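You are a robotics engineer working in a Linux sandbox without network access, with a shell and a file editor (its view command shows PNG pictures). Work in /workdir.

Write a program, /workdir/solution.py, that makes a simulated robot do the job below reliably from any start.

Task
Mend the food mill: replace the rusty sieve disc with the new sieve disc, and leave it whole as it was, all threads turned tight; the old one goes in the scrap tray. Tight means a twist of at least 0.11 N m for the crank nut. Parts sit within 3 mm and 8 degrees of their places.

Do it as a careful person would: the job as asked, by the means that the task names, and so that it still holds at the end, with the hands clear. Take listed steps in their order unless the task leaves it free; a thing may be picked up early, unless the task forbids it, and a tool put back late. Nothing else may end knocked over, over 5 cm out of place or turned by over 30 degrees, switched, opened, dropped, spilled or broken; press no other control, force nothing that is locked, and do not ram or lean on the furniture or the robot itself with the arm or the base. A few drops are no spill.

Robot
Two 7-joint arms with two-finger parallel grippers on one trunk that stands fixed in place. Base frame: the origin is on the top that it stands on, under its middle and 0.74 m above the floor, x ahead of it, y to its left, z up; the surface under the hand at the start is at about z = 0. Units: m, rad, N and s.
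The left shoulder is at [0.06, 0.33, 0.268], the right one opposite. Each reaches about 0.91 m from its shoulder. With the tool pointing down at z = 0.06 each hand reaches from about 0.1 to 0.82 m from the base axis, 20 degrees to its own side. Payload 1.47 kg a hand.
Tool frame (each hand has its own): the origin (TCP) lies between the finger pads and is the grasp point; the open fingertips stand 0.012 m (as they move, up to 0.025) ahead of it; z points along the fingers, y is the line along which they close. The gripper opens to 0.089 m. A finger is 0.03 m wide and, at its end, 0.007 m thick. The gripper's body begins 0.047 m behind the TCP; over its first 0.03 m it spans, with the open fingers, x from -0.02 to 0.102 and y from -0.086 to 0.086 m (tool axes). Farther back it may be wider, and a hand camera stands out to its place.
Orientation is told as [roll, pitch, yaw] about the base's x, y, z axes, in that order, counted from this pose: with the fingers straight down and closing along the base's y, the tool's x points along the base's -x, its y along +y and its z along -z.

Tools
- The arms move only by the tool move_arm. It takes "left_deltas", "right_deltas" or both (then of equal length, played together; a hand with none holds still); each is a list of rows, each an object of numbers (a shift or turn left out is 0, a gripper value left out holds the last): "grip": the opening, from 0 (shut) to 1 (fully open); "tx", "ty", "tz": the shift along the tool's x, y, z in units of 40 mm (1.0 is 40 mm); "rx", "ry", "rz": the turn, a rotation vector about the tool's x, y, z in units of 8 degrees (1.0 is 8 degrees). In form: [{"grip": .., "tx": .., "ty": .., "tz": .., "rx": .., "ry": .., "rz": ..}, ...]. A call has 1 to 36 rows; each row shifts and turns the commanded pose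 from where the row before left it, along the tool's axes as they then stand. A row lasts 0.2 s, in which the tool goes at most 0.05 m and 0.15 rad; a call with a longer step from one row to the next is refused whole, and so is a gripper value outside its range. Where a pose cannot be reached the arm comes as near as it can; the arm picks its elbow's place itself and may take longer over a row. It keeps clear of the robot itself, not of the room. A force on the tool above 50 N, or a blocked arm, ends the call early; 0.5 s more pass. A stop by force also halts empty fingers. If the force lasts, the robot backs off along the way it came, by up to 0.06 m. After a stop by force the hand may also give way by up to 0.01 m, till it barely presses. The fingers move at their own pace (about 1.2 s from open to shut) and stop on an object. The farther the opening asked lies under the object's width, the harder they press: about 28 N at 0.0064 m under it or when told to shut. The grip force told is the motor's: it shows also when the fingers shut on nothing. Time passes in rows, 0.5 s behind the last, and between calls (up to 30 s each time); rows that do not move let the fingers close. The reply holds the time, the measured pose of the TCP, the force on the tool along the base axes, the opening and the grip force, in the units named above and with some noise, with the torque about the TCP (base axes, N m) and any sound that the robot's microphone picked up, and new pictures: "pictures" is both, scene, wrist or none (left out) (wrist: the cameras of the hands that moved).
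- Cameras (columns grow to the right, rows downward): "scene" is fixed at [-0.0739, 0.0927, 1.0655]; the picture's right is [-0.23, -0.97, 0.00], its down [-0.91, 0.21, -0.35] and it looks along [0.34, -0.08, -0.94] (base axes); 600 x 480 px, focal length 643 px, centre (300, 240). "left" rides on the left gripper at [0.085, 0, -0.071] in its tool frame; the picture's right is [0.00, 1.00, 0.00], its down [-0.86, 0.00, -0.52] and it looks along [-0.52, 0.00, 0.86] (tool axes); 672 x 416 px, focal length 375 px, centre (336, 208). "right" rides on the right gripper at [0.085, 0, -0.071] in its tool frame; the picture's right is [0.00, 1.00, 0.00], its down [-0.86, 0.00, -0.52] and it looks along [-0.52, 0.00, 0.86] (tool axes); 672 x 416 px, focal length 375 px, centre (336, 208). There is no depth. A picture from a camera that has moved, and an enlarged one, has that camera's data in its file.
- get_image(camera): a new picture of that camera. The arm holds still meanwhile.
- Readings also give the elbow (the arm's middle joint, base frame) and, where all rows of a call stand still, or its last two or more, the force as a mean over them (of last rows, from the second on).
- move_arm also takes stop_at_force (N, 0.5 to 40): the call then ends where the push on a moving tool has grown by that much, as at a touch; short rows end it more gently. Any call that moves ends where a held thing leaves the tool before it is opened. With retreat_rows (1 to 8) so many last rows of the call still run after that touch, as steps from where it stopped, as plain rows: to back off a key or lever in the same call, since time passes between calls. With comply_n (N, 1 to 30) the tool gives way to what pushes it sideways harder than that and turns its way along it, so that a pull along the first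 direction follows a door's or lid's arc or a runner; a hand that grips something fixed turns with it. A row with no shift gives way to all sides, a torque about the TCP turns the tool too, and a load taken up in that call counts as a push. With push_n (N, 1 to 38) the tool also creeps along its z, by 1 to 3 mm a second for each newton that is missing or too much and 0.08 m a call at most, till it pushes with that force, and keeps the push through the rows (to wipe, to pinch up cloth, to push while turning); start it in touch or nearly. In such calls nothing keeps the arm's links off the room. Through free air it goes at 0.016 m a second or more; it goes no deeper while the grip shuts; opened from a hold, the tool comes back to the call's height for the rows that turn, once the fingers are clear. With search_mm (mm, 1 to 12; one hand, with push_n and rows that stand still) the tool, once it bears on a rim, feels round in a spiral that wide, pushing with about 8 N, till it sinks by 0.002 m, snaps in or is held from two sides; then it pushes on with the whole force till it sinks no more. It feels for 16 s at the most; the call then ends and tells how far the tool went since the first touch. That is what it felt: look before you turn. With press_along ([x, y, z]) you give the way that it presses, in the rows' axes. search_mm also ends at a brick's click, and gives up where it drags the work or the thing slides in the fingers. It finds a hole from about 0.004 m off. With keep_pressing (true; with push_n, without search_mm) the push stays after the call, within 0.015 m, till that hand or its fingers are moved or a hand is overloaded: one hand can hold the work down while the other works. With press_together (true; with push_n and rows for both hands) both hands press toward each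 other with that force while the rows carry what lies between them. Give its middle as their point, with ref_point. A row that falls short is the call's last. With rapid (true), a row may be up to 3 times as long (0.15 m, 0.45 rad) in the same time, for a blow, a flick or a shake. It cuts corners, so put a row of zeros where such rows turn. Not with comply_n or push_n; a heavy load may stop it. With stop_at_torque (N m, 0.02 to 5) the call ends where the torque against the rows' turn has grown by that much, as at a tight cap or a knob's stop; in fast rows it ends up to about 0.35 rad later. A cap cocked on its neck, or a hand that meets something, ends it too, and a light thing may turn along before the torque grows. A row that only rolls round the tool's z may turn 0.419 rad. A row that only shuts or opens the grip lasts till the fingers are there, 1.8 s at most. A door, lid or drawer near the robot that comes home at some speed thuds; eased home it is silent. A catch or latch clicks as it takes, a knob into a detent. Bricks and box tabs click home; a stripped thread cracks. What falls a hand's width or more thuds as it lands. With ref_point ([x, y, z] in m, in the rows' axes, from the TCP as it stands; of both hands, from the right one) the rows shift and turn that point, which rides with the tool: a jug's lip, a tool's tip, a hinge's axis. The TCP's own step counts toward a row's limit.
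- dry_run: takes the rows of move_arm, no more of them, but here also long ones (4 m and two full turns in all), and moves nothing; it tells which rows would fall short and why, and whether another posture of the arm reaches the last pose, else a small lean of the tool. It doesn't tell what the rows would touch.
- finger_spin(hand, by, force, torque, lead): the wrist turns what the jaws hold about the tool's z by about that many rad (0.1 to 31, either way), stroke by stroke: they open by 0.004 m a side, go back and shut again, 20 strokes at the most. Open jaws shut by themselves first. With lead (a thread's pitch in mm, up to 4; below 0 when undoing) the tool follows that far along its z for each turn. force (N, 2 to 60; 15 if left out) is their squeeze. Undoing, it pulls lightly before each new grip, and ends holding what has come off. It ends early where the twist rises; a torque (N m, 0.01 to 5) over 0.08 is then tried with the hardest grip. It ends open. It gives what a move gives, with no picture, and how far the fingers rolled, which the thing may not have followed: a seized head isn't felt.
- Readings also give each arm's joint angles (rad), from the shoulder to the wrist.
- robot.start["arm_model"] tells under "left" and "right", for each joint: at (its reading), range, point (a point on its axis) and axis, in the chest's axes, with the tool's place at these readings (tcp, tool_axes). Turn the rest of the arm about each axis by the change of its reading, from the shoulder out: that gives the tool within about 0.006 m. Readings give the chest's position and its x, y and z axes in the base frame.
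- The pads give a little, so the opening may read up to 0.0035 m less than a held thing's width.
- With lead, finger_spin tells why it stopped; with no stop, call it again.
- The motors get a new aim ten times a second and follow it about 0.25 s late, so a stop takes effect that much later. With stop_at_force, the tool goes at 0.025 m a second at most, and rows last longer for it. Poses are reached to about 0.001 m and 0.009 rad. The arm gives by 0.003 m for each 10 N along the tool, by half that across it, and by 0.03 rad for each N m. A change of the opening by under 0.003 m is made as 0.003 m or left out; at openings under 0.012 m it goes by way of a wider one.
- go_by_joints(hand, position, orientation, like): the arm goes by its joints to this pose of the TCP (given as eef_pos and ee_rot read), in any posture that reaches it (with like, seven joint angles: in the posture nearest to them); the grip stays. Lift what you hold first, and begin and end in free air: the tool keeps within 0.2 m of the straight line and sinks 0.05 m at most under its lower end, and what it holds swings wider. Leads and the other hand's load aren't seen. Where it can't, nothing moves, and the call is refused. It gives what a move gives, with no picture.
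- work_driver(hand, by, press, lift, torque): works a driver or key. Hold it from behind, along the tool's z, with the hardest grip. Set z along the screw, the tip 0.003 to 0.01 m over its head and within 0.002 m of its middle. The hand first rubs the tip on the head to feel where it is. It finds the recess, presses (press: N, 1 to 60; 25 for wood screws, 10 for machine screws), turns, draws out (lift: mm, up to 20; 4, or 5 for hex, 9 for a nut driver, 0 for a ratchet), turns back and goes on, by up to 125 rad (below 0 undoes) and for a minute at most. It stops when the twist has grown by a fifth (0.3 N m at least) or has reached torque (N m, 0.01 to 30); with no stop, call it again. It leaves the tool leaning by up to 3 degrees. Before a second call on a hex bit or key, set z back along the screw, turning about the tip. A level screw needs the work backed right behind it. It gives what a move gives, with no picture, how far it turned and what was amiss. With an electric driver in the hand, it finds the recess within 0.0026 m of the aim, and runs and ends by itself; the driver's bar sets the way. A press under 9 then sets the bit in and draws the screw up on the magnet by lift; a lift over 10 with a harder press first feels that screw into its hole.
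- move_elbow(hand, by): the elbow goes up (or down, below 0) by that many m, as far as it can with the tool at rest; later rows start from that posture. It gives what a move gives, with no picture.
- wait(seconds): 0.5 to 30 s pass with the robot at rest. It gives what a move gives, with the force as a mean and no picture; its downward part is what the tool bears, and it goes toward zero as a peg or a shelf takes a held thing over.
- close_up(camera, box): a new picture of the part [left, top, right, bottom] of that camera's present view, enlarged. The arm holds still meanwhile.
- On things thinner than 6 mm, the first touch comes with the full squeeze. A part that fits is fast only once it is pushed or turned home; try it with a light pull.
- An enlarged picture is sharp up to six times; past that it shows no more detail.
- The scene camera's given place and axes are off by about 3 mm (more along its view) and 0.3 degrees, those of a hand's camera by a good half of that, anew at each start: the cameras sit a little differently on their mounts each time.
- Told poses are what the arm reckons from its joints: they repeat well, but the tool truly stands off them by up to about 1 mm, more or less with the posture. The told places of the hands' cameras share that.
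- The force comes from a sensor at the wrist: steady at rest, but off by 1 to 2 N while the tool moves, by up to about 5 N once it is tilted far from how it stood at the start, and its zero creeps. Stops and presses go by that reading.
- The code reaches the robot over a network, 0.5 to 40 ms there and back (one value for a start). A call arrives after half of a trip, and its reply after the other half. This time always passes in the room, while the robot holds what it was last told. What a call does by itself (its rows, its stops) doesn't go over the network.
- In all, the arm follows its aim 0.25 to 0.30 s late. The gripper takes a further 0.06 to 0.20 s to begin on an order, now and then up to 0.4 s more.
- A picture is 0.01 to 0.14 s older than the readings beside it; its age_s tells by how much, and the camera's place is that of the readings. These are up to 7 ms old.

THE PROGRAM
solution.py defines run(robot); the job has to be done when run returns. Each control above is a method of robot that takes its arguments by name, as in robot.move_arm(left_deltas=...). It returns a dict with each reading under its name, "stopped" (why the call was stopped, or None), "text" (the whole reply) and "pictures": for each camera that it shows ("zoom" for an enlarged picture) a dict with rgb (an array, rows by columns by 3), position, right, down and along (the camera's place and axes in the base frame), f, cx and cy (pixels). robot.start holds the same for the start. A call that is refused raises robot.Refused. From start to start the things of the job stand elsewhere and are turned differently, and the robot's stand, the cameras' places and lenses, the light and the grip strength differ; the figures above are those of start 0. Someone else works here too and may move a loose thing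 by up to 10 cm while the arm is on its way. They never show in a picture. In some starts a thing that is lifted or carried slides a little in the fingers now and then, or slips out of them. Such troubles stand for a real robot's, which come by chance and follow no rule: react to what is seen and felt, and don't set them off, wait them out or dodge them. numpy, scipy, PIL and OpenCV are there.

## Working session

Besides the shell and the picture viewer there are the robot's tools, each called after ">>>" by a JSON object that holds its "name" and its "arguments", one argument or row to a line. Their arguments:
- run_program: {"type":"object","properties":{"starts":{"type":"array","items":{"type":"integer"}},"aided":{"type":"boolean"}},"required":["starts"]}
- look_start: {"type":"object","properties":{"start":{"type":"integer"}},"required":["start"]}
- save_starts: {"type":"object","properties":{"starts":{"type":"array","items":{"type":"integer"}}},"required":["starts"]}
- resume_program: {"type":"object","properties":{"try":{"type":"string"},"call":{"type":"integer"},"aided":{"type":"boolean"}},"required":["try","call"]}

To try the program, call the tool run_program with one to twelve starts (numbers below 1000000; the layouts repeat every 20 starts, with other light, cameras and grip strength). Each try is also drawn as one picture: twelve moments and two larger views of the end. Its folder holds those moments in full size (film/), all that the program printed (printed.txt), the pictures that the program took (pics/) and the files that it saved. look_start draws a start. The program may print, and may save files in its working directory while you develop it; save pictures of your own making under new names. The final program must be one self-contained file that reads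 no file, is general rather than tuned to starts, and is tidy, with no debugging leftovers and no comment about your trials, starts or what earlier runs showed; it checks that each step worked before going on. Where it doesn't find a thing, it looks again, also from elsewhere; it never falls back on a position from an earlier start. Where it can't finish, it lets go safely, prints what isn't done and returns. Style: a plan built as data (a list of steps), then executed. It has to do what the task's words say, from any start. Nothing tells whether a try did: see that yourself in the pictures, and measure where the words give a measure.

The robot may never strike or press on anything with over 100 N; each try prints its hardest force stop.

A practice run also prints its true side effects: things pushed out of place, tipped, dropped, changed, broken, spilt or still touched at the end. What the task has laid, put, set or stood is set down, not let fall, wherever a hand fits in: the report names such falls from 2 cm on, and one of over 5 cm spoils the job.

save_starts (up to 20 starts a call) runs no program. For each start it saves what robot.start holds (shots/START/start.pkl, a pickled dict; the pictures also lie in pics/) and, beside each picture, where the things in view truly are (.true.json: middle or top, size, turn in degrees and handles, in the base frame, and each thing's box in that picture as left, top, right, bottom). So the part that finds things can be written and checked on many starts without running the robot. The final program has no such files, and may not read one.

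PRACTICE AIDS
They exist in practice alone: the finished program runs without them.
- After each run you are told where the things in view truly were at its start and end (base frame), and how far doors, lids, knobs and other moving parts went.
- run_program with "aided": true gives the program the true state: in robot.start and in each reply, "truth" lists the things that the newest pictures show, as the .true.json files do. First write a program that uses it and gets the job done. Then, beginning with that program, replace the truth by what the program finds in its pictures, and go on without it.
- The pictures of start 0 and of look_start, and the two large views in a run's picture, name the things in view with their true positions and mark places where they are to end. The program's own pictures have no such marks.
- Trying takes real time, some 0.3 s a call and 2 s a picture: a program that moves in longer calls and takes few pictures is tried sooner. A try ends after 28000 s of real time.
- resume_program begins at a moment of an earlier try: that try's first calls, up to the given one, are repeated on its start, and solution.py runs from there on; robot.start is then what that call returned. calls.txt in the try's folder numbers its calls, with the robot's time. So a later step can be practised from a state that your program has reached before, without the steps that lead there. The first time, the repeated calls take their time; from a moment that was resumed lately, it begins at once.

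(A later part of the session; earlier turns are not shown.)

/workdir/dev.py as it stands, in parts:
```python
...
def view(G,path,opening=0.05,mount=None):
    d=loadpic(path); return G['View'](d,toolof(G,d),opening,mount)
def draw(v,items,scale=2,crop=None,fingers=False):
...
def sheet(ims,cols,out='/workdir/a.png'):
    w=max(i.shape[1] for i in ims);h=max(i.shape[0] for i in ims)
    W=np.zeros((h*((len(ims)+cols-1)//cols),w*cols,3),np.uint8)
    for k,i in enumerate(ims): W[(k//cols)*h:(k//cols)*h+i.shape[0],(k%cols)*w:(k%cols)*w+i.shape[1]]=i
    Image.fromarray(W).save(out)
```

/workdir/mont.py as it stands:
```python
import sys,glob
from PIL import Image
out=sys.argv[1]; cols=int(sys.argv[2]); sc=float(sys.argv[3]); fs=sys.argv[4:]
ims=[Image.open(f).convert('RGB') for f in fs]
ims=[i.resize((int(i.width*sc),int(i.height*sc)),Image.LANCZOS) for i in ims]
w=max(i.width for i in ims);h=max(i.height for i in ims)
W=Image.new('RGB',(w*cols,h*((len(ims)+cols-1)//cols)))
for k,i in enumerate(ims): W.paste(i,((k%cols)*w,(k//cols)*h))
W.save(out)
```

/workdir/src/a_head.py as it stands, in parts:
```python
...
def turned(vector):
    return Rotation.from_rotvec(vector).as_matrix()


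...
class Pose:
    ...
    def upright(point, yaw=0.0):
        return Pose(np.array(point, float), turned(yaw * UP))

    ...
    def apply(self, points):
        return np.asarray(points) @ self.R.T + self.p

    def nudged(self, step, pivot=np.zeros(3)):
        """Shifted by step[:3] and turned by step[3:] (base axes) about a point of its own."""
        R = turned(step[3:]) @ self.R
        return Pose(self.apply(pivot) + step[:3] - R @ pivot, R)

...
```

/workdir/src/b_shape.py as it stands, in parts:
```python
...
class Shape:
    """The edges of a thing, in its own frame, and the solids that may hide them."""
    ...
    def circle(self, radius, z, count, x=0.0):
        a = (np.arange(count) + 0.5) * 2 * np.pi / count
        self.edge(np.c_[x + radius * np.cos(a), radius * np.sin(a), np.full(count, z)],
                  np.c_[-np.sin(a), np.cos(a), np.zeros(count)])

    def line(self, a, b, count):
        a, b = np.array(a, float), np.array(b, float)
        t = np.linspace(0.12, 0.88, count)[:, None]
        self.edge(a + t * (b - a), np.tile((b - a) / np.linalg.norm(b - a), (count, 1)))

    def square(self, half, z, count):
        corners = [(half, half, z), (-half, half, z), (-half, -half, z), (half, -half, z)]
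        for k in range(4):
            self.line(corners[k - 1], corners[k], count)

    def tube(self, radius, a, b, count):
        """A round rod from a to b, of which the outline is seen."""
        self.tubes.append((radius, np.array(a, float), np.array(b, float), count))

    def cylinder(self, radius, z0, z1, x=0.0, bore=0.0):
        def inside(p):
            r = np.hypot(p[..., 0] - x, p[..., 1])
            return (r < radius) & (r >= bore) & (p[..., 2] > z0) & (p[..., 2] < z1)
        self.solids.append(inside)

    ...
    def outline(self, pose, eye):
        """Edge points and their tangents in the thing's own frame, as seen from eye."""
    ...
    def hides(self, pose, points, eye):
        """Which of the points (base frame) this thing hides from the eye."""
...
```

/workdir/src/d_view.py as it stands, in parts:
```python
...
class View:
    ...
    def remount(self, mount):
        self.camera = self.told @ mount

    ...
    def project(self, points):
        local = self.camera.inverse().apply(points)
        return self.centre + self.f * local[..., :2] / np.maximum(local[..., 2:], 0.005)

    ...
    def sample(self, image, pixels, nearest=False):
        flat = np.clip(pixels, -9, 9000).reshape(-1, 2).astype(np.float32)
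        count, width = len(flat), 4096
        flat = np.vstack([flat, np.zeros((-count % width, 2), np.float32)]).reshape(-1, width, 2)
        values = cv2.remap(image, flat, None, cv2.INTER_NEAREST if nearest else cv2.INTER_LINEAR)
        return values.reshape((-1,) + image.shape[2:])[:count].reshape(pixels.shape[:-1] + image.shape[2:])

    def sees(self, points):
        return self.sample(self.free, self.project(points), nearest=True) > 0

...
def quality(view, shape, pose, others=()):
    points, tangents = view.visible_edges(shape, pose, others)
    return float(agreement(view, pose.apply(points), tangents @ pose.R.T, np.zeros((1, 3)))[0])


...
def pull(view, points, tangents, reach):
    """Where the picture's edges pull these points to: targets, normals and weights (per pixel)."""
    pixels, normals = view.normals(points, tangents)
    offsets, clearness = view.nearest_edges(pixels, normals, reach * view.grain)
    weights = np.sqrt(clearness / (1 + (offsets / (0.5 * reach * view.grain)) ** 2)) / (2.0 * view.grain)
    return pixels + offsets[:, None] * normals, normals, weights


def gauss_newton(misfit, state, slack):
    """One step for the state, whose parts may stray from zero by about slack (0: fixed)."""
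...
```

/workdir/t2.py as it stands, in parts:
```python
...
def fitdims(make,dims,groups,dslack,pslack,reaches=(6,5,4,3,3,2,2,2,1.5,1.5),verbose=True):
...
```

View /workdir/a.png

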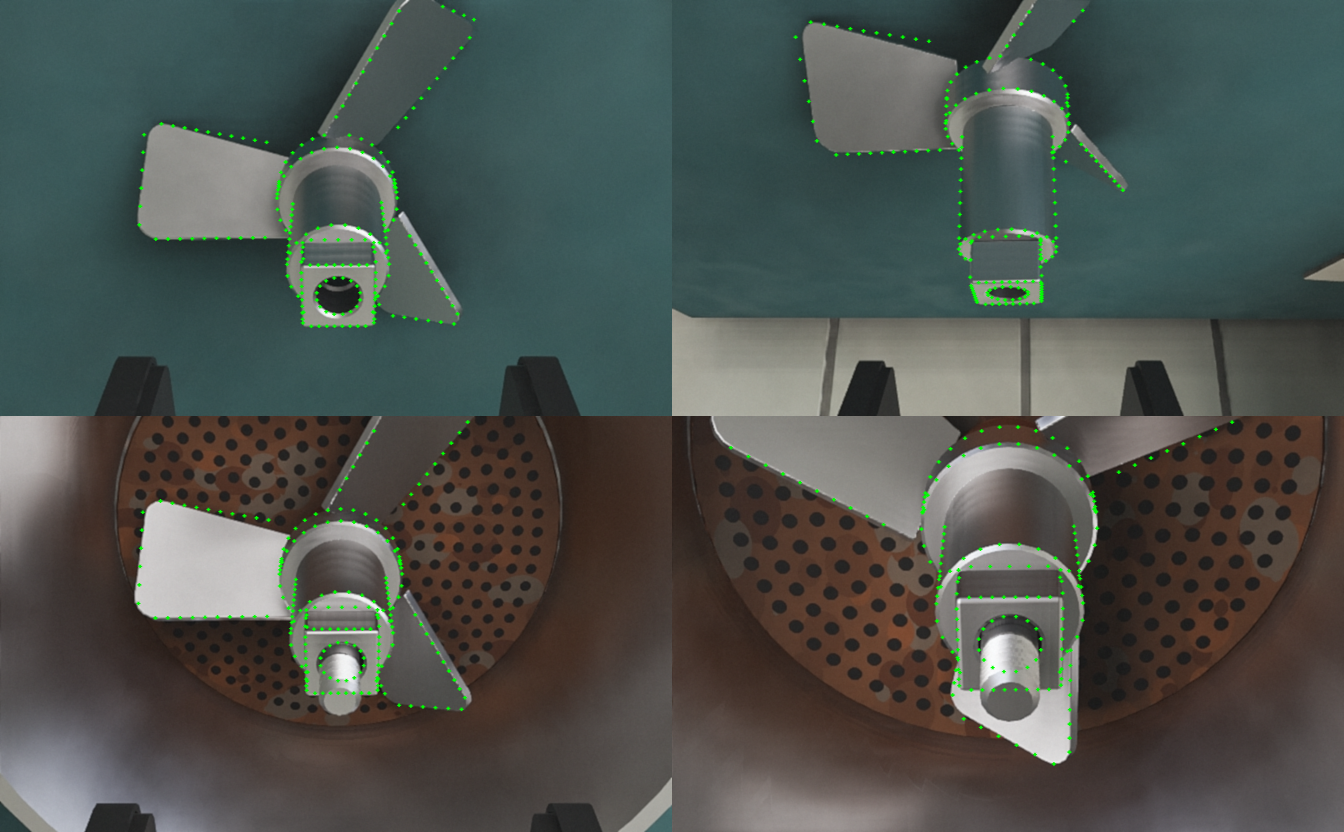

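```bash
cd /workdir && cat > t4.py <<'EOF'
from t2 import *
def crank(r,H,h,w,a0,a1,xe,xk,rk,k0,k1):
    s=Shape(0.008)
    s.circle(r,H,40); s.circle(r,0,40); s.tube(r,(0,0,0),(0,0,H),5); s.square(h,H,8)
    for y in(-w,w): s.line((.016,y,a1),(xe,y,a1),12)
    s.line((xe,-w,a1),(xe,w,a1),3)
    s.tube(rk,(xk,0,k0),(xk,0,k1),4); s.circle(rk-.002,k1+.003,20,xk)
    s.cylinder(r-.0004,0,H-.0003); s.cylinder(rk-.003,k0-.004,k1+.002,xk); s.box([0,-w+.0003,a0],[xe,w-.0003,a1-.0003])
    return s
def nut(r,H,rb,rc):
    s=Shape(0.008); s.circle(r,H,40); s.circle(r,0,40); s.tube(r,(0,0,0),(0,0,H),5); s.circle(rb,H-.001,16); s.circle(rc,H,16); s.cylinder(r-.0004,0,H-.0013); return s
def disc(R,t,r,H,rb):
    s=Shape(0.01); s.circle(R,t,90); s.circle(r,H,30); s.tube(r,(0,0,t),(0,0,H),5); s.circle(r,t,30); s.circle(rb,H,16); s.cylinder(r-.0004,0,H-.0003); return s
p='runs/006_start9/pics/'; q='runs/011_start2/pics/'
V=lambda n,o=.05,m=m9:view(G,n+'.png',o,m)
ims=[]
def go(make,dims,groups,ds,ps):
    sh,poses=fitdims(make,dims,groups,ds,ps); ims.extend(draw(v,[(sh,p)],1) for g,p in zip(groups,poses) for v in g[0])
go(crank,dict(r=.0165,H=.014,h=.008,w=.007,a0=0,a1=.004,xe=.075,xk=.067,rk=.0125,k0=.02,k1=.03),
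   [([V(p+'069_zoom'),V(p+'065_right')],Pose.upright([.3508,-.3654,0],np.radians(-86))),([V(q+'167_right',.055,m2),V(q+'169_right',.055,m2)],Pose.upright([.3724,-.4655,0],np.radians(-69)))],dict(a0=0),[.003,.003,0.0002,0,0,.1])
go(nut,dict(r=.0148,H=.017,rb=.004,rc=.0053),[([V('runs/005_start9/pics/040_zoom')],Pose.upright([.42,-.27,0]))],dict(H=.0003),[.003,.003,0.0002,0,0,0])
go(disc,dict(R=.0595,t=.002,r=.011,H=.02,rb=.005),[([V(p+'099_zoom')],Pose.upright([.227,-.27,0])),([V(q+'105_right',.045,m2),V(q+'108_right',.045,m2)],Pose.upright([.3318,-.3132,0]))],dict(H=.0003),[.003,.003,0.0002,0,0,0])
sheet(ims,2)
EOF
python3 t4.py
```

```text
Traceback (most recent call last):
  File "/workdir/t4.py", line 19, in <module>
    go(crank,dict(r=.0165,H=.014,h=.008,w=.007,a0=0,a1=.004,xe=.075,xk=.067,rk=.0125,k0=.02,k1=.03),
    ~~^^^^^^^^^^^^^^^^^^^^^^^^^^^^^^^^^^^^^^^^^^^^^^^^^^^^^^^^^^^^^^^^^^^^^^^^^^^^^^^^^^^^^^^^^^^^^^
  File "/workdir/t4.py", line 18, in go
    sh,poses=fitdims(make,dims,groups,ds,ps); ims.extend(draw(v,[(sh,p)],1) for g,p in zip(groups,poses) for v in g[0])
             ~~~~~~~^^^^^^^^^^^^^^^^^^^^^^^^
  File "/workdir/t2.py", line 16, in fitdims
    data.append((i,v,k,pull(v,W[k],T[k]@poses[i].R.T,reach)))
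                       ~~~~^^^^^^^^^^^^^^^^^^^^^^^^^^^^^^^^
  File "<string>", line 294, in pull
  File "<string>", line 248, in nearest_edges
  File "<string>", line 248, in <genexpr>
  File "<string>", line 207, in sample
cv2.error: OpenCV(4.12.0) /io/opencv/modules/imgproc/src/imgwarp.cpp:1703: error: (-215:Assertion failed) !_map1.empty() in function 'remap'
```

View /workdir/a.png

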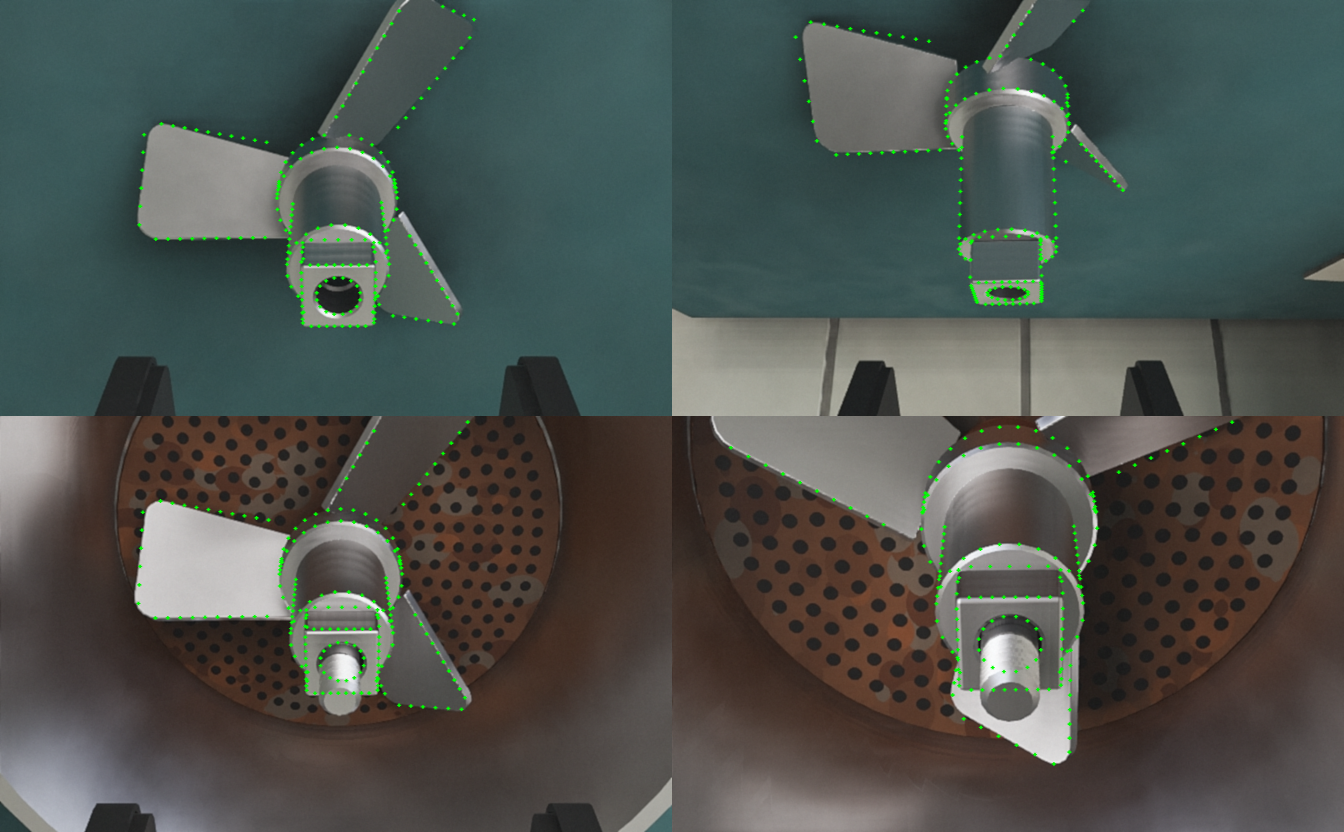

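```bash
cd /workdir && sed -i 's/np.zeros((-count % width, 2), np.float32)/np.zeros((width - count % width, 2), np.float32)/; s/count, width = len(flat), 4096/count, width = len(flat), 256/' src/d_view.py && sed -i "s/065_right/068_right/" t4.py && python3 t4.py
```

```text
{'r': 0.0161, 'H': 0.0139, 'h': 0.0078, 'w': 0.008, 'a0': 0.0, 'a1': 0.004, 'xe': 0.0732, 'xk': 0.0656, 'rk': 0.0126, 'k0': 0.02, 'k1': 0.0295}
   [ 0.3517 -0.367  -0.    ] -87.1 0.0 [0.78, 0.76]
   [ 0.3724 -0.4655  0.    ] -69.0 0.0 [0.0, 0.0]
{'r': 0.0141, 'H': 0.017, 'rb': 0.0042, 'rc': 0.0052}
   [ 0.4194 -0.2702 -0.    ] 0.0 0.0 [0.55]
{'R': 0.0589, 't': 0.0033, 'r': 0.0108, 'H': 0.0199, 'rb': 0.0046}
   [ 2.264e-01 -2.699e-01 -1.000e-04] 0.0 0.0 [0.42]
   [ 3.305e-01 -3.137e-01  1.000e-04] 0.0 0.0 [0.85, 0.71]
```

View /workdir/a.png

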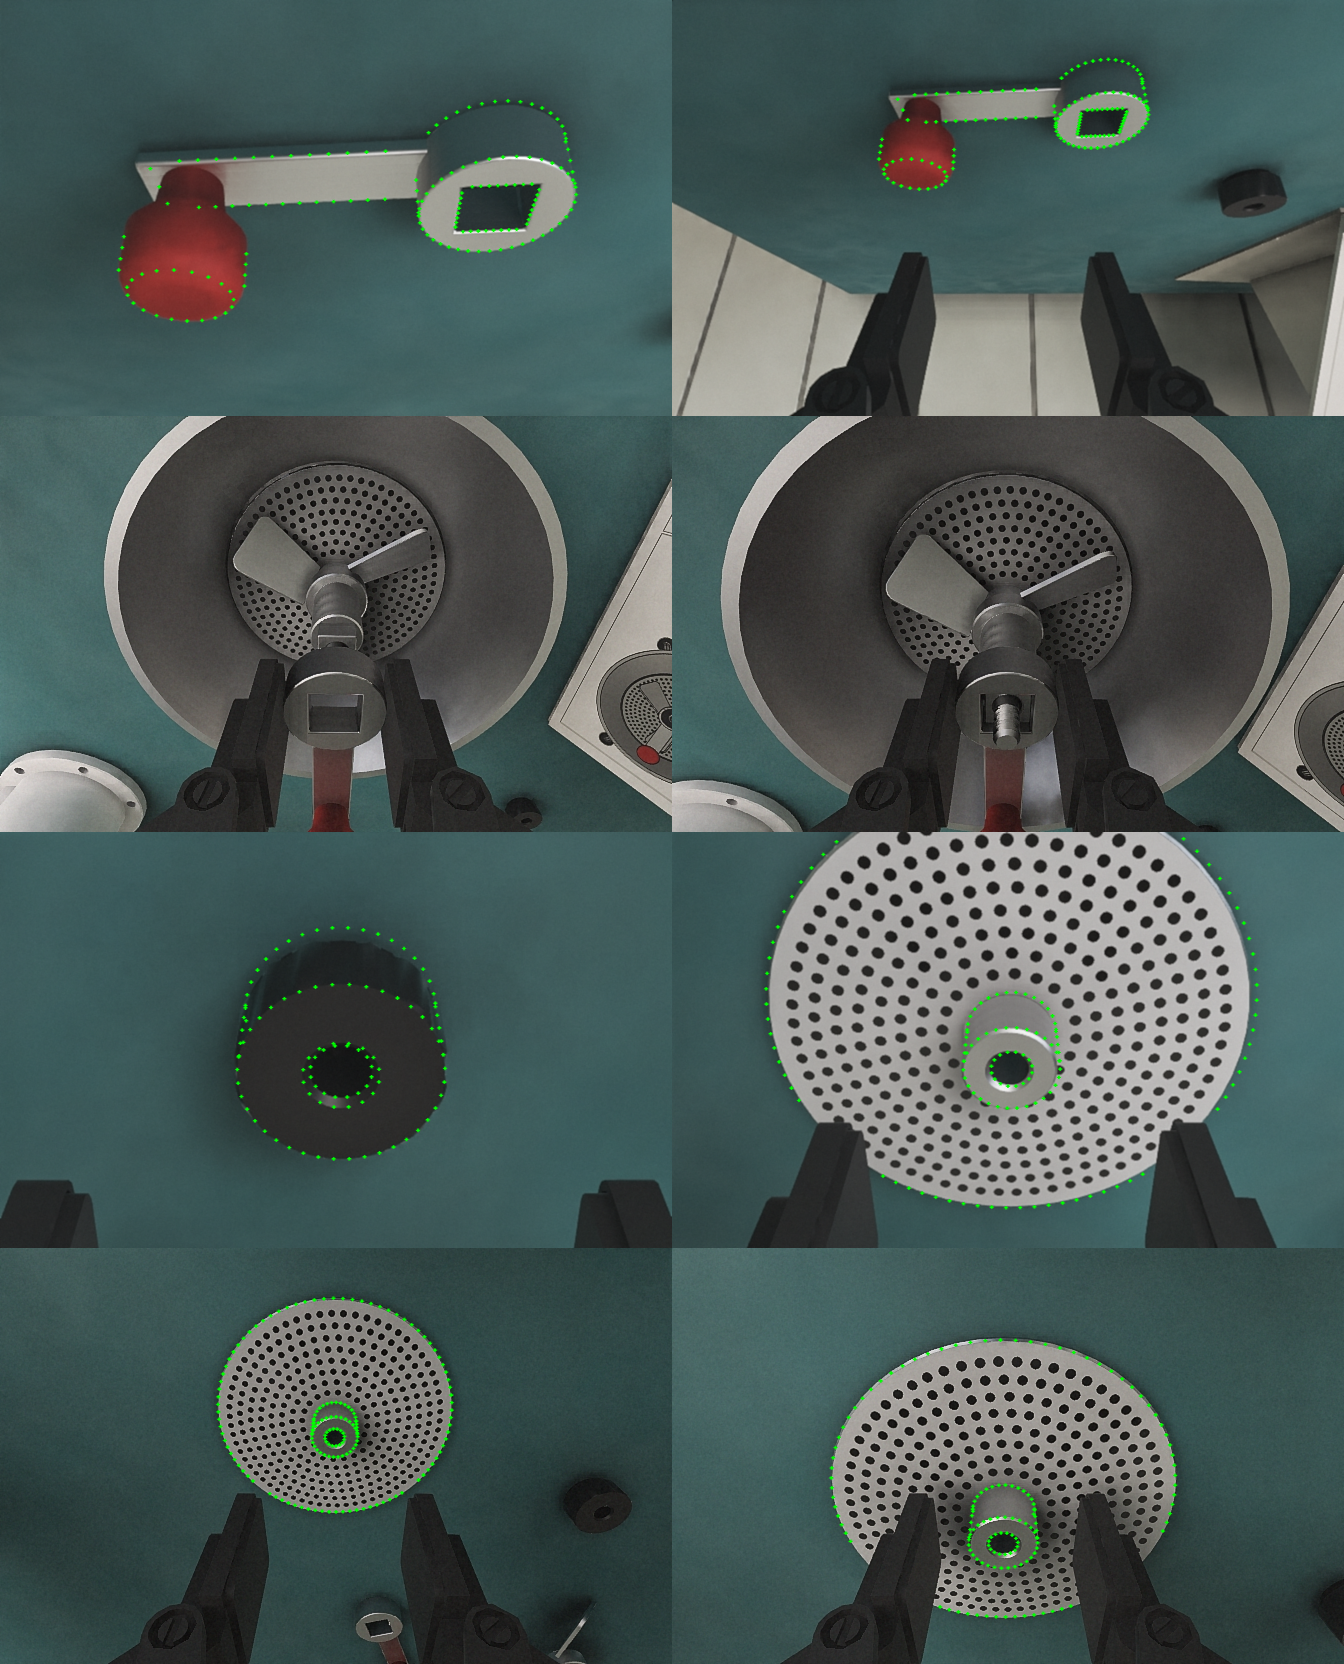

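```bash
cd /workdir && cat > t5.py <<'EOF'
from t2 import *
def crank(d):
    r,H,h,w,a1=d['cr'],d['cH'],d['ch'],d['cw'],d['ca']
    s=Shape(0.008)
    s.circle(r,H,40); s.circle(r,0,40); s.tube(r,(0,0,0),(0,0,H),5); s.square(h,H,8)
    for y in(-w,w): s.line((.016,y,a1),(.06,y,a1),12)
    s.cylinder(r-.0004,0,H-.0003); s.cylinder(.012,.012,.034,.0656); s.box([0,-w+.0003,0],[.073,w-.0003,a1-.0003])
    return s
def nut(d):
    r,H,rb,rc=d['nr'],.017,d['nb'],d['nc']
    s=Shape(0.008); s.circle(r,H,40); s.circle(rc,H,16); return s
def disc(d):
    R,t,r,H,rb=d['dR'],d['dt'],d['dr'],.02,d['db']
    s=Shape(0.01); s.circle(R,t,90); s.circle(r,H,30); s.tube(r,(0,0,t),(0,0,H),5); s.circle(r,t,30); s.circle(rb,H,16); s.cylinder(r-.0004,0,H-.0003); return s
def rim(d):
    s=Shape(.09); s.circle(d['ro'],d['rz'],120); s.circle(d['ri'],d['rz']+d['rdz'],120); return s
def paddle(d):
    rc,c0,c1,rs,s1,h=d['prc'],.0179,d['pc1'],d['prs'],d['ps1'],d['ph']
    s=Shape(0.045); top=0.068
    s.circle(rc,c1,30); s.tube(rs,(0,0,c1),(0,0,s1),10); s.circle(rs,s1,24)
    s.square(h,top,8); s.square(h,s1,5)
    for x in(-h,h):
        for y in (-h,h): s.line((x,y,s1),(x,y,top),3)
    s.cylinder(rc-.0004,c0,c1-.0003); s.cylinder(rs-.0004,c1-.001,s1-.0003); s.box([-h+.0003,-h+.0003,s1-.001],[h-.0003,h-.0003,top-.0003]);return s
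D=dict(cr=.0163,cH=.014,ch=.008,cw=.008,ca=.004,nr=.0145,nb=.0042,nc=.0053,dR=.0585,dt=.003,dr=.011,db=.0046,ro=.092,ri=.0868,rz=.092,rdz=0.,prc=.015,pc1=.0265,prs=.011,ps1=.058,ph=.0075)
def joint(groups,mounts,fslack=0.,reaches=(5,4,3,3,2,2,2,1.5,1.5)):
    names=list(D); d0=np.array([D[k] for k in names]); nd=len(names); mk=list(mounts); nm=7*len(mk)
    x=np.zeros(nd+nm+6*len(groups)); slack=np.r_[[.002]*nd,np.tile([.002]*3+[.004]*3+[fslack],len(mk)),np.concatenate([g[3] for g in groups])]
    for g in groups:
        for v in g[1]: v.f0=v.f
    def un(x):
        d=dict(zip(names,d0+x[:nd])); S={f:f(d) for f in set(g[0] for g in groups)}
        for g in groups:
            for v in g[1]:
                i=nd+7*mk.index(v.key); v.remount(mounts[v.key]@Pose(x[i:i+3],turned(x[i+3:i+6]))); v.f=v.f0*(1+x[i+6])
        return S,[g[2].nudged(x[nd+nm+6*i:nd+nm+6*i+6],S[g[0]].pivot) for i,g in enumerate(groups)]
    for reach in reaches:
        S,poses=un(x); data=[]
        for i,g in enumerate(groups):
            sh=S[g[0]]
            for v in g[1]:
                P,T=sh.outline(poses[i],v.camera.p); W=poses[i].apply(P)
                k=v.sees(W)&~sh.hides(poses[i],W,v.camera.p)
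                data.append((i,v,k,pull(v,W[k],T[k]@poses[i].R.T,reach)))
        def mis(x):
            S,poses=un(x)
            return np.concatenate([((v.project(poses[i].apply(S[groups[i][0]].outline(poses[i],v.camera.p)[0][k]))-t)*n).sum(1)*w*v.grain**.5*3 for i,v,k,(t,n,w) in data])
        x=gauss_newton(mis,x,slack)
    S,poses=un(x)
    print({k:round(float(a),4) for k,a in zip(names,d0+x[:nd])})
    for j,k in enumerate(mk):
        i=nd+7*j; m=mounts[k]@Pose(x[i:i+3],turned(x[i+3:i+6])); print(k,(m.p*1e3).round(2),np.degrees(Rotation.from_matrix(m.R).as_rotvec()).round(2),round(x[i+6],4)); pickle.dump((m.p,m.R),open('mj'+k+'.pkl','wb'))
    for p,g in zip(poses,groups): print('  ',g[0].__name__,p.p.round(4),np.degrees(p.yaw).round(1),[round(quality(v,S[g[0]],p),2) for v in g[1]])
    return S,poses
np.set_printoptions(suppress=True)
def V(key,n,o=.05):
    f=glob.glob(('runs/011_start2' if key=='2' else 'runs/00[4-6]_start9')+'/pics/%03d_*.png'%n)[0]; v=view(G,f,o,m2 if key=='2' else m9); v.key=key; return v
U=lambda x,y,z=0,a=0:Pose.upright([x,y,z],np.radians(a)); XY=[.003,.003,0,0,0,0]; XYA=[.003,.003,0,0,0,.1]
groups=[(rim,[V('2',9,.0888),V('2',11,.0888),V('2',14,.06),V('2',16,.06),V('2',19,.06),V('2',22)],U(.3085,-.09),XY),
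 (nut,[V('2',14,.06),V('2',16,.06),V('2',19,.06),V('2',22)],U(.3085,-.09,.1087),XY),
 (disc,[V('2',9,.0888),V('2',11,.0888),V('2',105,.045),V('2',108,.045)],U(.3305,-.3137),XY),
 (rim,[V('2',48,.033),V('2',61,.045)],U(.306,-.0975),XY),
 (paddle,[V('2',48,.033),V('2',61,.045)],U(.306,-.0975,.036,-98),XYA),
 (crank,[V('2',156,.055),V('2',158,.055)],U(.3724,-.4655,0,-98),XYA),
 (rim,[V('9',43),V('9',47),V('9',72),V('9',94),V('9',54)],U(.313,-.0685),XY),
 (paddle,[V('9',73),V('9',55),V('9',72),V('9',54)],U(.313,-.0685,.036,-87),XYA),
 (paddle,[V('9',87),V('9',90),V('9',86)],U(.4806,-.3805,0,-87),XYA),
 (crank,[V('9',69),V('9',68)],U(.3517,-.367,0,-87),XYA),
 (disc,[V('9',98),V('9',99)],U(.2264,-.27),XY),
 (nut,[V('9',39),V('9',40)],U(.4194,-.2702),XY)]
L=json.load(open('runs/011_start2/log.json'))
for e in L:
    if e['n'] in (17,50,137,90): print(e['n'],[(t['name'],t['centre'],t['yaw']) for t in e['truth']])
for fs in (0,.02):
    S,poses=joint(groups,{'2':m2,'9':m9},fs)
EOF
python3 t5.py
```

```text
Traceback (most recent call last):
  File "/workdir/t5.py", line 73, in <module>
    if e['n'] in (17,50,137,90): print(e['n'],[(t['name'],t['centre'],t['yaw']) for t in e['truth']])
                                                          ~^^^^^^^^^^
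KeyError: 'centre'
```

```bash
cd /workdir && sed -i "s/for t in e\['truth'\]\])/for t in e['truth'] if 'centre' in t])/" t5.py && time python3 t5.py
```

```text
17 [('food mill bowl', [0.318, -0.039, 0.059], -91.0), ('sieve disc', [0.332, -0.313, 0.01], 16.0), ('mill paddle', [0.309, -0.098, 0.07], -91.0), ('mill crank', [0.309, -0.122, 0.11], -91.0), ('crank nut', [0.309, -0.09, 0.117], -91.0), ('rusty sieve disc', [0.309, -0.09, 0.042], -91.0), ('leaflet', [0.592, -0.04, 0.133], -96.0), ('scrap tray', [0.25, 0.32, 0.01], -90.0)]
50 [('food mill bowl', [0.317, -0.046, 0.059], -93.0), ('sieve disc', [0.332, -0.313, 0.01], 16.0), ('mill paddle', [0.306, -0.105, 0.07], -90.0), ('mill crank', [0.384, -0.495, 0.017], -68.0), ('crank nut', [0.481, -0.352, 0.009], -161.0), ('rusty sieve disc', [0.307, -0.097, 0.042], -93.0), ('leaflet', [0.592, -0.04, 0.133], -96.0)]
90 [('food mill bowl', [0.317, -0.046, 0.059], -92.0), ('sieve disc', [0.332, -0.313, 0.01], 16.0), ('mill paddle', [0.502, -0.494, 0.034], -154.0), ('mill crank', [0.384, -0.495, 0.017], -68.0), ('crank nut', [0.481, -0.352, 0.009], -161.0), ('rusty sieve disc', [0.251, 0.32, 0.014], 9.0), ('leaflet', [0.592, -0.04, 0.133], -96.0)]
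137 [('food mill bowl', [0.317, -0.046, 0.059], -92.0), ('sieve disc', [0.307, -0.098, 0.042], 60.0), ('mill paddle', [0.306, -0.106, 0.07], -92.0), ('mill crank', [0.384, -0.495, 0.017], -68.0), ('crank nut', [0.481, -0.352, 0.009], -161.0), ('rusty sieve disc', [0.251, 0.32, 0.014], 9.0)]
{'cr': 0.0164, 'cH': 0.014, 'ch': 0.0079, 'cw': 0.0081, 'ca': 0.004, 'nr': 0.0144, 'nb': 0.0042, 'nc': 0.0053, 'dR': 0.0589, 'dt': 0.0037, 'dr': 0.0109, 'db': 0.0044, 'ro': 0.0919, 'ri': 0.0867, 'rz': 0.0922, 'rdz': 0.0, 'prc': 0.015, 'pc1': 0.0256, 'prs': 0.011, 'ps1': 0.0578, 'ph': 0.0075}
2 [-0.3   0.87 -0.33] [0.07 0.16 0.08] 0.0
9 [ 0.74 -1.25 -0.27] [-0.16 -0.24  0.34] 0.0
   rim [ 0.3086 -0.0911  0.    ] 0.0 [0.96, 0.96, 0.87, 0.84, 0.87, 0.74]
   nut [ 0.3086 -0.091   0.1087] 0.0 [0.41, 0.55, 0.81, 0.45]
   disc [ 0.3303 -0.3138  0.    ] 0.0 [0.73, 0.8, 0.85, 0.62]
   rim [ 0.3057 -0.0981  0.    ] 0.0 [0.78, 0.88]
   paddle [ 0.3056 -0.0973  0.036 ] -90.2 [0.69, 0.71]
   crank [ 0.3709 -0.465   0.    ] -95.2 [0.4, 0.44]
   rim [ 0.3134 -0.0688  0.    ] 0.0 [0.71, 0.8, 0.79, 0.81, 0.74]
   paddle [ 0.3135 -0.0683  0.036 ] -87.4 [0.71, 0.7, 0.63, 0.61]
   paddle [ 0.4815 -0.3803  0.    ] -86.9 [0.74, 0.74, 0.7]
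   crank [ 0.3516 -0.3662  0.    ] -87.2 [0.86, 0.84]
   disc [ 0.2271 -0.2701  0.    ] 0.0 [0.79, 0.72]
   nut [ 0.4202 -0.27    0.    ] 0.0 [0.61, 0.65]
{'cr': 0.0163, 'cH': 0.014, 'ch': 0.0079, 'cw': 0.0081, 'ca': 0.0041, 'nr': 0.0144, 'nb': 0.0042, 'nc': 0.0053, 'dR': 0.0586, 'dt': 0.0039, 'dr': 0.0109, 'db': 0.0044, 'ro': 0.0918, 'ri': 0.0866, 'rz': 0.092, 'rdz': 0.0, 'prc': 0.015, 'pc1': 0.0257, 'prs': 0.011, 'ps1': 0.0578, 'ph': 0.0074}
2 [-0.58  1.01 -1.11] [0.12 0.23 0.07] 0.0067
9 [ 0.75 -1.26 -0.36] [-0.15 -0.24  0.33] 0.0029
   rim [ 0.3086 -0.0911  0.    ] 0.0 [0.97, 0.96, 0.87, 0.84, 0.88, 0.74]
   nut [ 0.3086 -0.091   0.1087] 0.0 [0.41, 0.55, 0.8, 0.43]
   disc [ 0.3304 -0.3135  0.    ] 0.0 [0.72, 0.8, 0.86, 0.69]
   rim [ 0.3056 -0.0981  0.    ] 0.0 [0.79, 0.89]
   paddle [ 0.3056 -0.0974  0.036 ] -90.1 [0.69, 0.71]
   crank [ 0.3708 -0.465  -0.    ] -95.2 [0.4, 0.44]
   rim [ 0.3134 -0.0688  0.    ] 0.0 [0.75, 0.8, 0.79, 0.81, 0.74]
   paddle [ 0.3135 -0.0683  0.036 ] -87.4 [0.71, 0.7, 0.63, 0.61]
   paddle [ 0.4814 -0.3803  0.    ] -86.9 [0.74, 0.75, 0.7]
   crank [ 0.3516 -0.3663  0.    ] -87.1 [0.86, 0.84]
   disc [ 0.227  -0.2701  0.    ] 0.0 [0.79, 0.72]
   nut [ 0.4202 -0.27    0.    ] 0.0 [0.61, 0.65]
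real	0m7.341s
user	0m7.215s
sys	0m0.244s
```

```bash
cd /workdir
python3 - <<'EOF'
import json,glob,numpy as np,pickle
for s in range(20):
    T={}
    for f in glob.glob(f'shots/{s}/pics/*.true.json'):
        d=json.load(open(f)); d=d if isinstance(d,list) else d.get('things',d)
        for t in d: T[t['name']]=t
    st=pickle.load(open(f'shots/{s}/start.pkl','rb'))
    g=lambda n:(np.array(T[n]['centre'][:2]) if n in T else np.array([np.nan]*2))
    d=g('sieve disc'); print(s,'mill',g('rusty sieve disc'),T['food mill bowl']['yaw'],'disc',d,np.linalg.norm(d-[.06,-.33]).round(3),np.linalg.norm(d-[.06,.33]).round(3),'tray',g('scrap tray'),np.linalg.norm(g('scrap tray')-[.06,.33]).round(3),'leaf',g('leaflet'),T.get('leaflet',{}).get('yaw'),st['left_eef_pos'],st['right_eef_pos'])
EOF
python3 mont.py a.png 5 0.53 $(for s in $(seq 0 19); do echo shots/$s/pics/000_scene.png; done)
```

```text
0 mill [ 0.219 -0.04 ] -142.0 disc [ 0.349 -0.301] 0.29 0.694 tray [0.3  0.27] 0.247 leaf [ 0.572 -0.148] -88.0 [0.3812, 0.0893, 0.3408] [0.3773, -0.2691, 0.3494]
1 mill [ 0.203 -0.066] -85.0 disc [ 0.336 -0.268] 0.283 0.659 tray [0.3  0.27] 0.247 leaf [0.601 0.019] -109.0 [0.3759, 0.1108, 0.396] [0.4056, -0.2234, 0.3102]
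2 mill [ 0.309 -0.09 ] -91.0 disc [ 0.332 -0.313] 0.273 0.698 tray [0.25 0.32] 0.19 leaf [ 0.592 -0.04 ] -96.0 [0.3896, 0.0404, 0.2921] [0.316, -0.2317, 0.3955]
3 mill [ 0.222 -0.089] -110.0 disc [ 0.303 -0.353] 0.244 0.725 tray [0.3  0.27] 0.247 leaf [ 0.608 -0.1  ] -75.0 [0.3887, 0.0469, 0.3316] [0.3811, -0.2622, 0.2976]
4 mill [ 0.304 -0.031] -95.0 disc [ 0.338 -0.249] 0.29 0.642 tray [0.3  0.27] 0.247 leaf [ 0.592 -0.022] -105.0 [0.369, 0.1296, 0.3304] [0.4115, -0.2113, 0.3265]
5 mill [ 0.398 -0.066] -60.0 disc [nan nan] nan nan tray [0.3  0.27] 0.247 leaf [ 0.668 -0.004] -89.0 [0.3825, 0.084, 0.375] [0.353, -0.1702, 0.3379]
6 mill [ 0.334 -0.095] -89.0 disc [ 0.241 -0.284] 0.187 0.64 tray [nan nan] nan leaf [ 0.621 -0.071] -104.0 [0.4561, 0.0796, 0.3993] [0.3526, -0.2987, 0.3602]
7 mill [ 0.313 -0.048] -71.0 disc [ 0.245 -0.293] 0.189 0.65 tray [0.3  0.27] 0.247 leaf [ 0.652 -0.005] -95.0 [0.4311, 0.1677, 0.2977] [0.3295, -0.2108, 0.3559]
8 mill [ 0.384 -0.197] -75.0 disc [ 0.209 -0.45 ] 0.191 0.794 tray [0.3  0.12] 0.319 leaf [ 0.647 -0.24 ] -89.0 [0.388, -0.0545, 0.3321] [0.4033, -0.429, 0.334]
9 mill [ 0.313 -0.068] -90.0 disc [ 0.227 -0.27 ] 0.177 0.623 tray [0.25 0.32] 0.19 leaf [0.585 0.006] -99.0 [0.3841, 0.0773, 0.3396] [0.3535, -0.1681, 0.398]
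10 mill [0.334 0.062] -95.0 disc [ 0.162 -0.181] 0.181 0.521 tray [0.3  0.37] 0.243 leaf [0.615 0.063] -97.0 [0.3943, 0.303, 0.3082] [0.4608, -0.0431, 0.3427]
11 mill [ 0.249 -0.035] -96.0 disc [ 0.296 -0.238] 0.253 0.615 tray [0.3  0.27] 0.247 leaf [0.646 0.01 ] -81.0 [0.437, 0.1551, 0.2903] [0.3494, -0.1776, 0.3953]
12 mill [ 0.399 -0.044] -90.0 disc [ 0.116 -0.158] 0.181 0.491 tray [0.3  0.27] 0.247 leaf [0.649 0.078] -97.0 [0.361, 0.1524, 0.3712] [0.3388, -0.1967, 0.3661]
13 mill [ 0.284 -0.087] -79.0 disc [ 0.287 -0.333] 0.227 0.701 tray [0.25 0.27] 0.199 leaf [0.56  0.083] -101.0 [0.3163, 0.0526, 0.3711] [0.387, -0.3023, 0.3038]
14 mill [ 0.241 -0.053] -91.0 disc [ 0.272 -0.299] 0.214 0.664 tray [0.3  0.27] 0.247 leaf [ 0.569 -0.094] -78.0 [0.3705, 0.1268, 0.3735] [0.3935, -0.2438, 0.3243]
15 mill [ 0.358 -0.049] -69.0 disc [ 0.224 -0.271] 0.174 0.623 tray [0.3  0.27] 0.247 leaf [ 0.65 -0.02] -96.0 [0.4418, 0.1385, 0.2947] [0.4062, -0.2209, 0.3318]
16 mill [ 0.378 -0.192] -94.0 disc [ 0.293 -0.42 ] 0.25 0.785 tray [0.25 0.17] 0.248 leaf [ 0.621 -0.137] -92.0 [0.4628, 0.0124, 0.3075] [0.4516, -0.4379, 0.3411]
17 mill [ 0.202 -0.089] -84.0 disc [ 0.202 -0.295] 0.146 0.641 tray [nan nan] nan leaf [0.549 0.059] -98.0 [0.4621, 0.0266, 0.352] [0.3991, -0.3582, 0.321]
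18 mill [0.377 0.028] -104.0 disc [ 0.161 -0.181] 0.18 0.521 tray [0.3  0.37] 0.243 leaf [0.653 0.132] -93.0 [0.3517, 0.1723, 0.3383] [0.3701, -0.1251, 0.3141]
19 mill [ 0.192 -0.096] -103.0 disc [ 0.37  -0.336] 0.31 0.735 tray [nan nan] nan leaf [ 0.535 -0.016] -88.0 [0.4627, -0.0156, 0.329] [0.4112, -0.4018, 0.3374]
```

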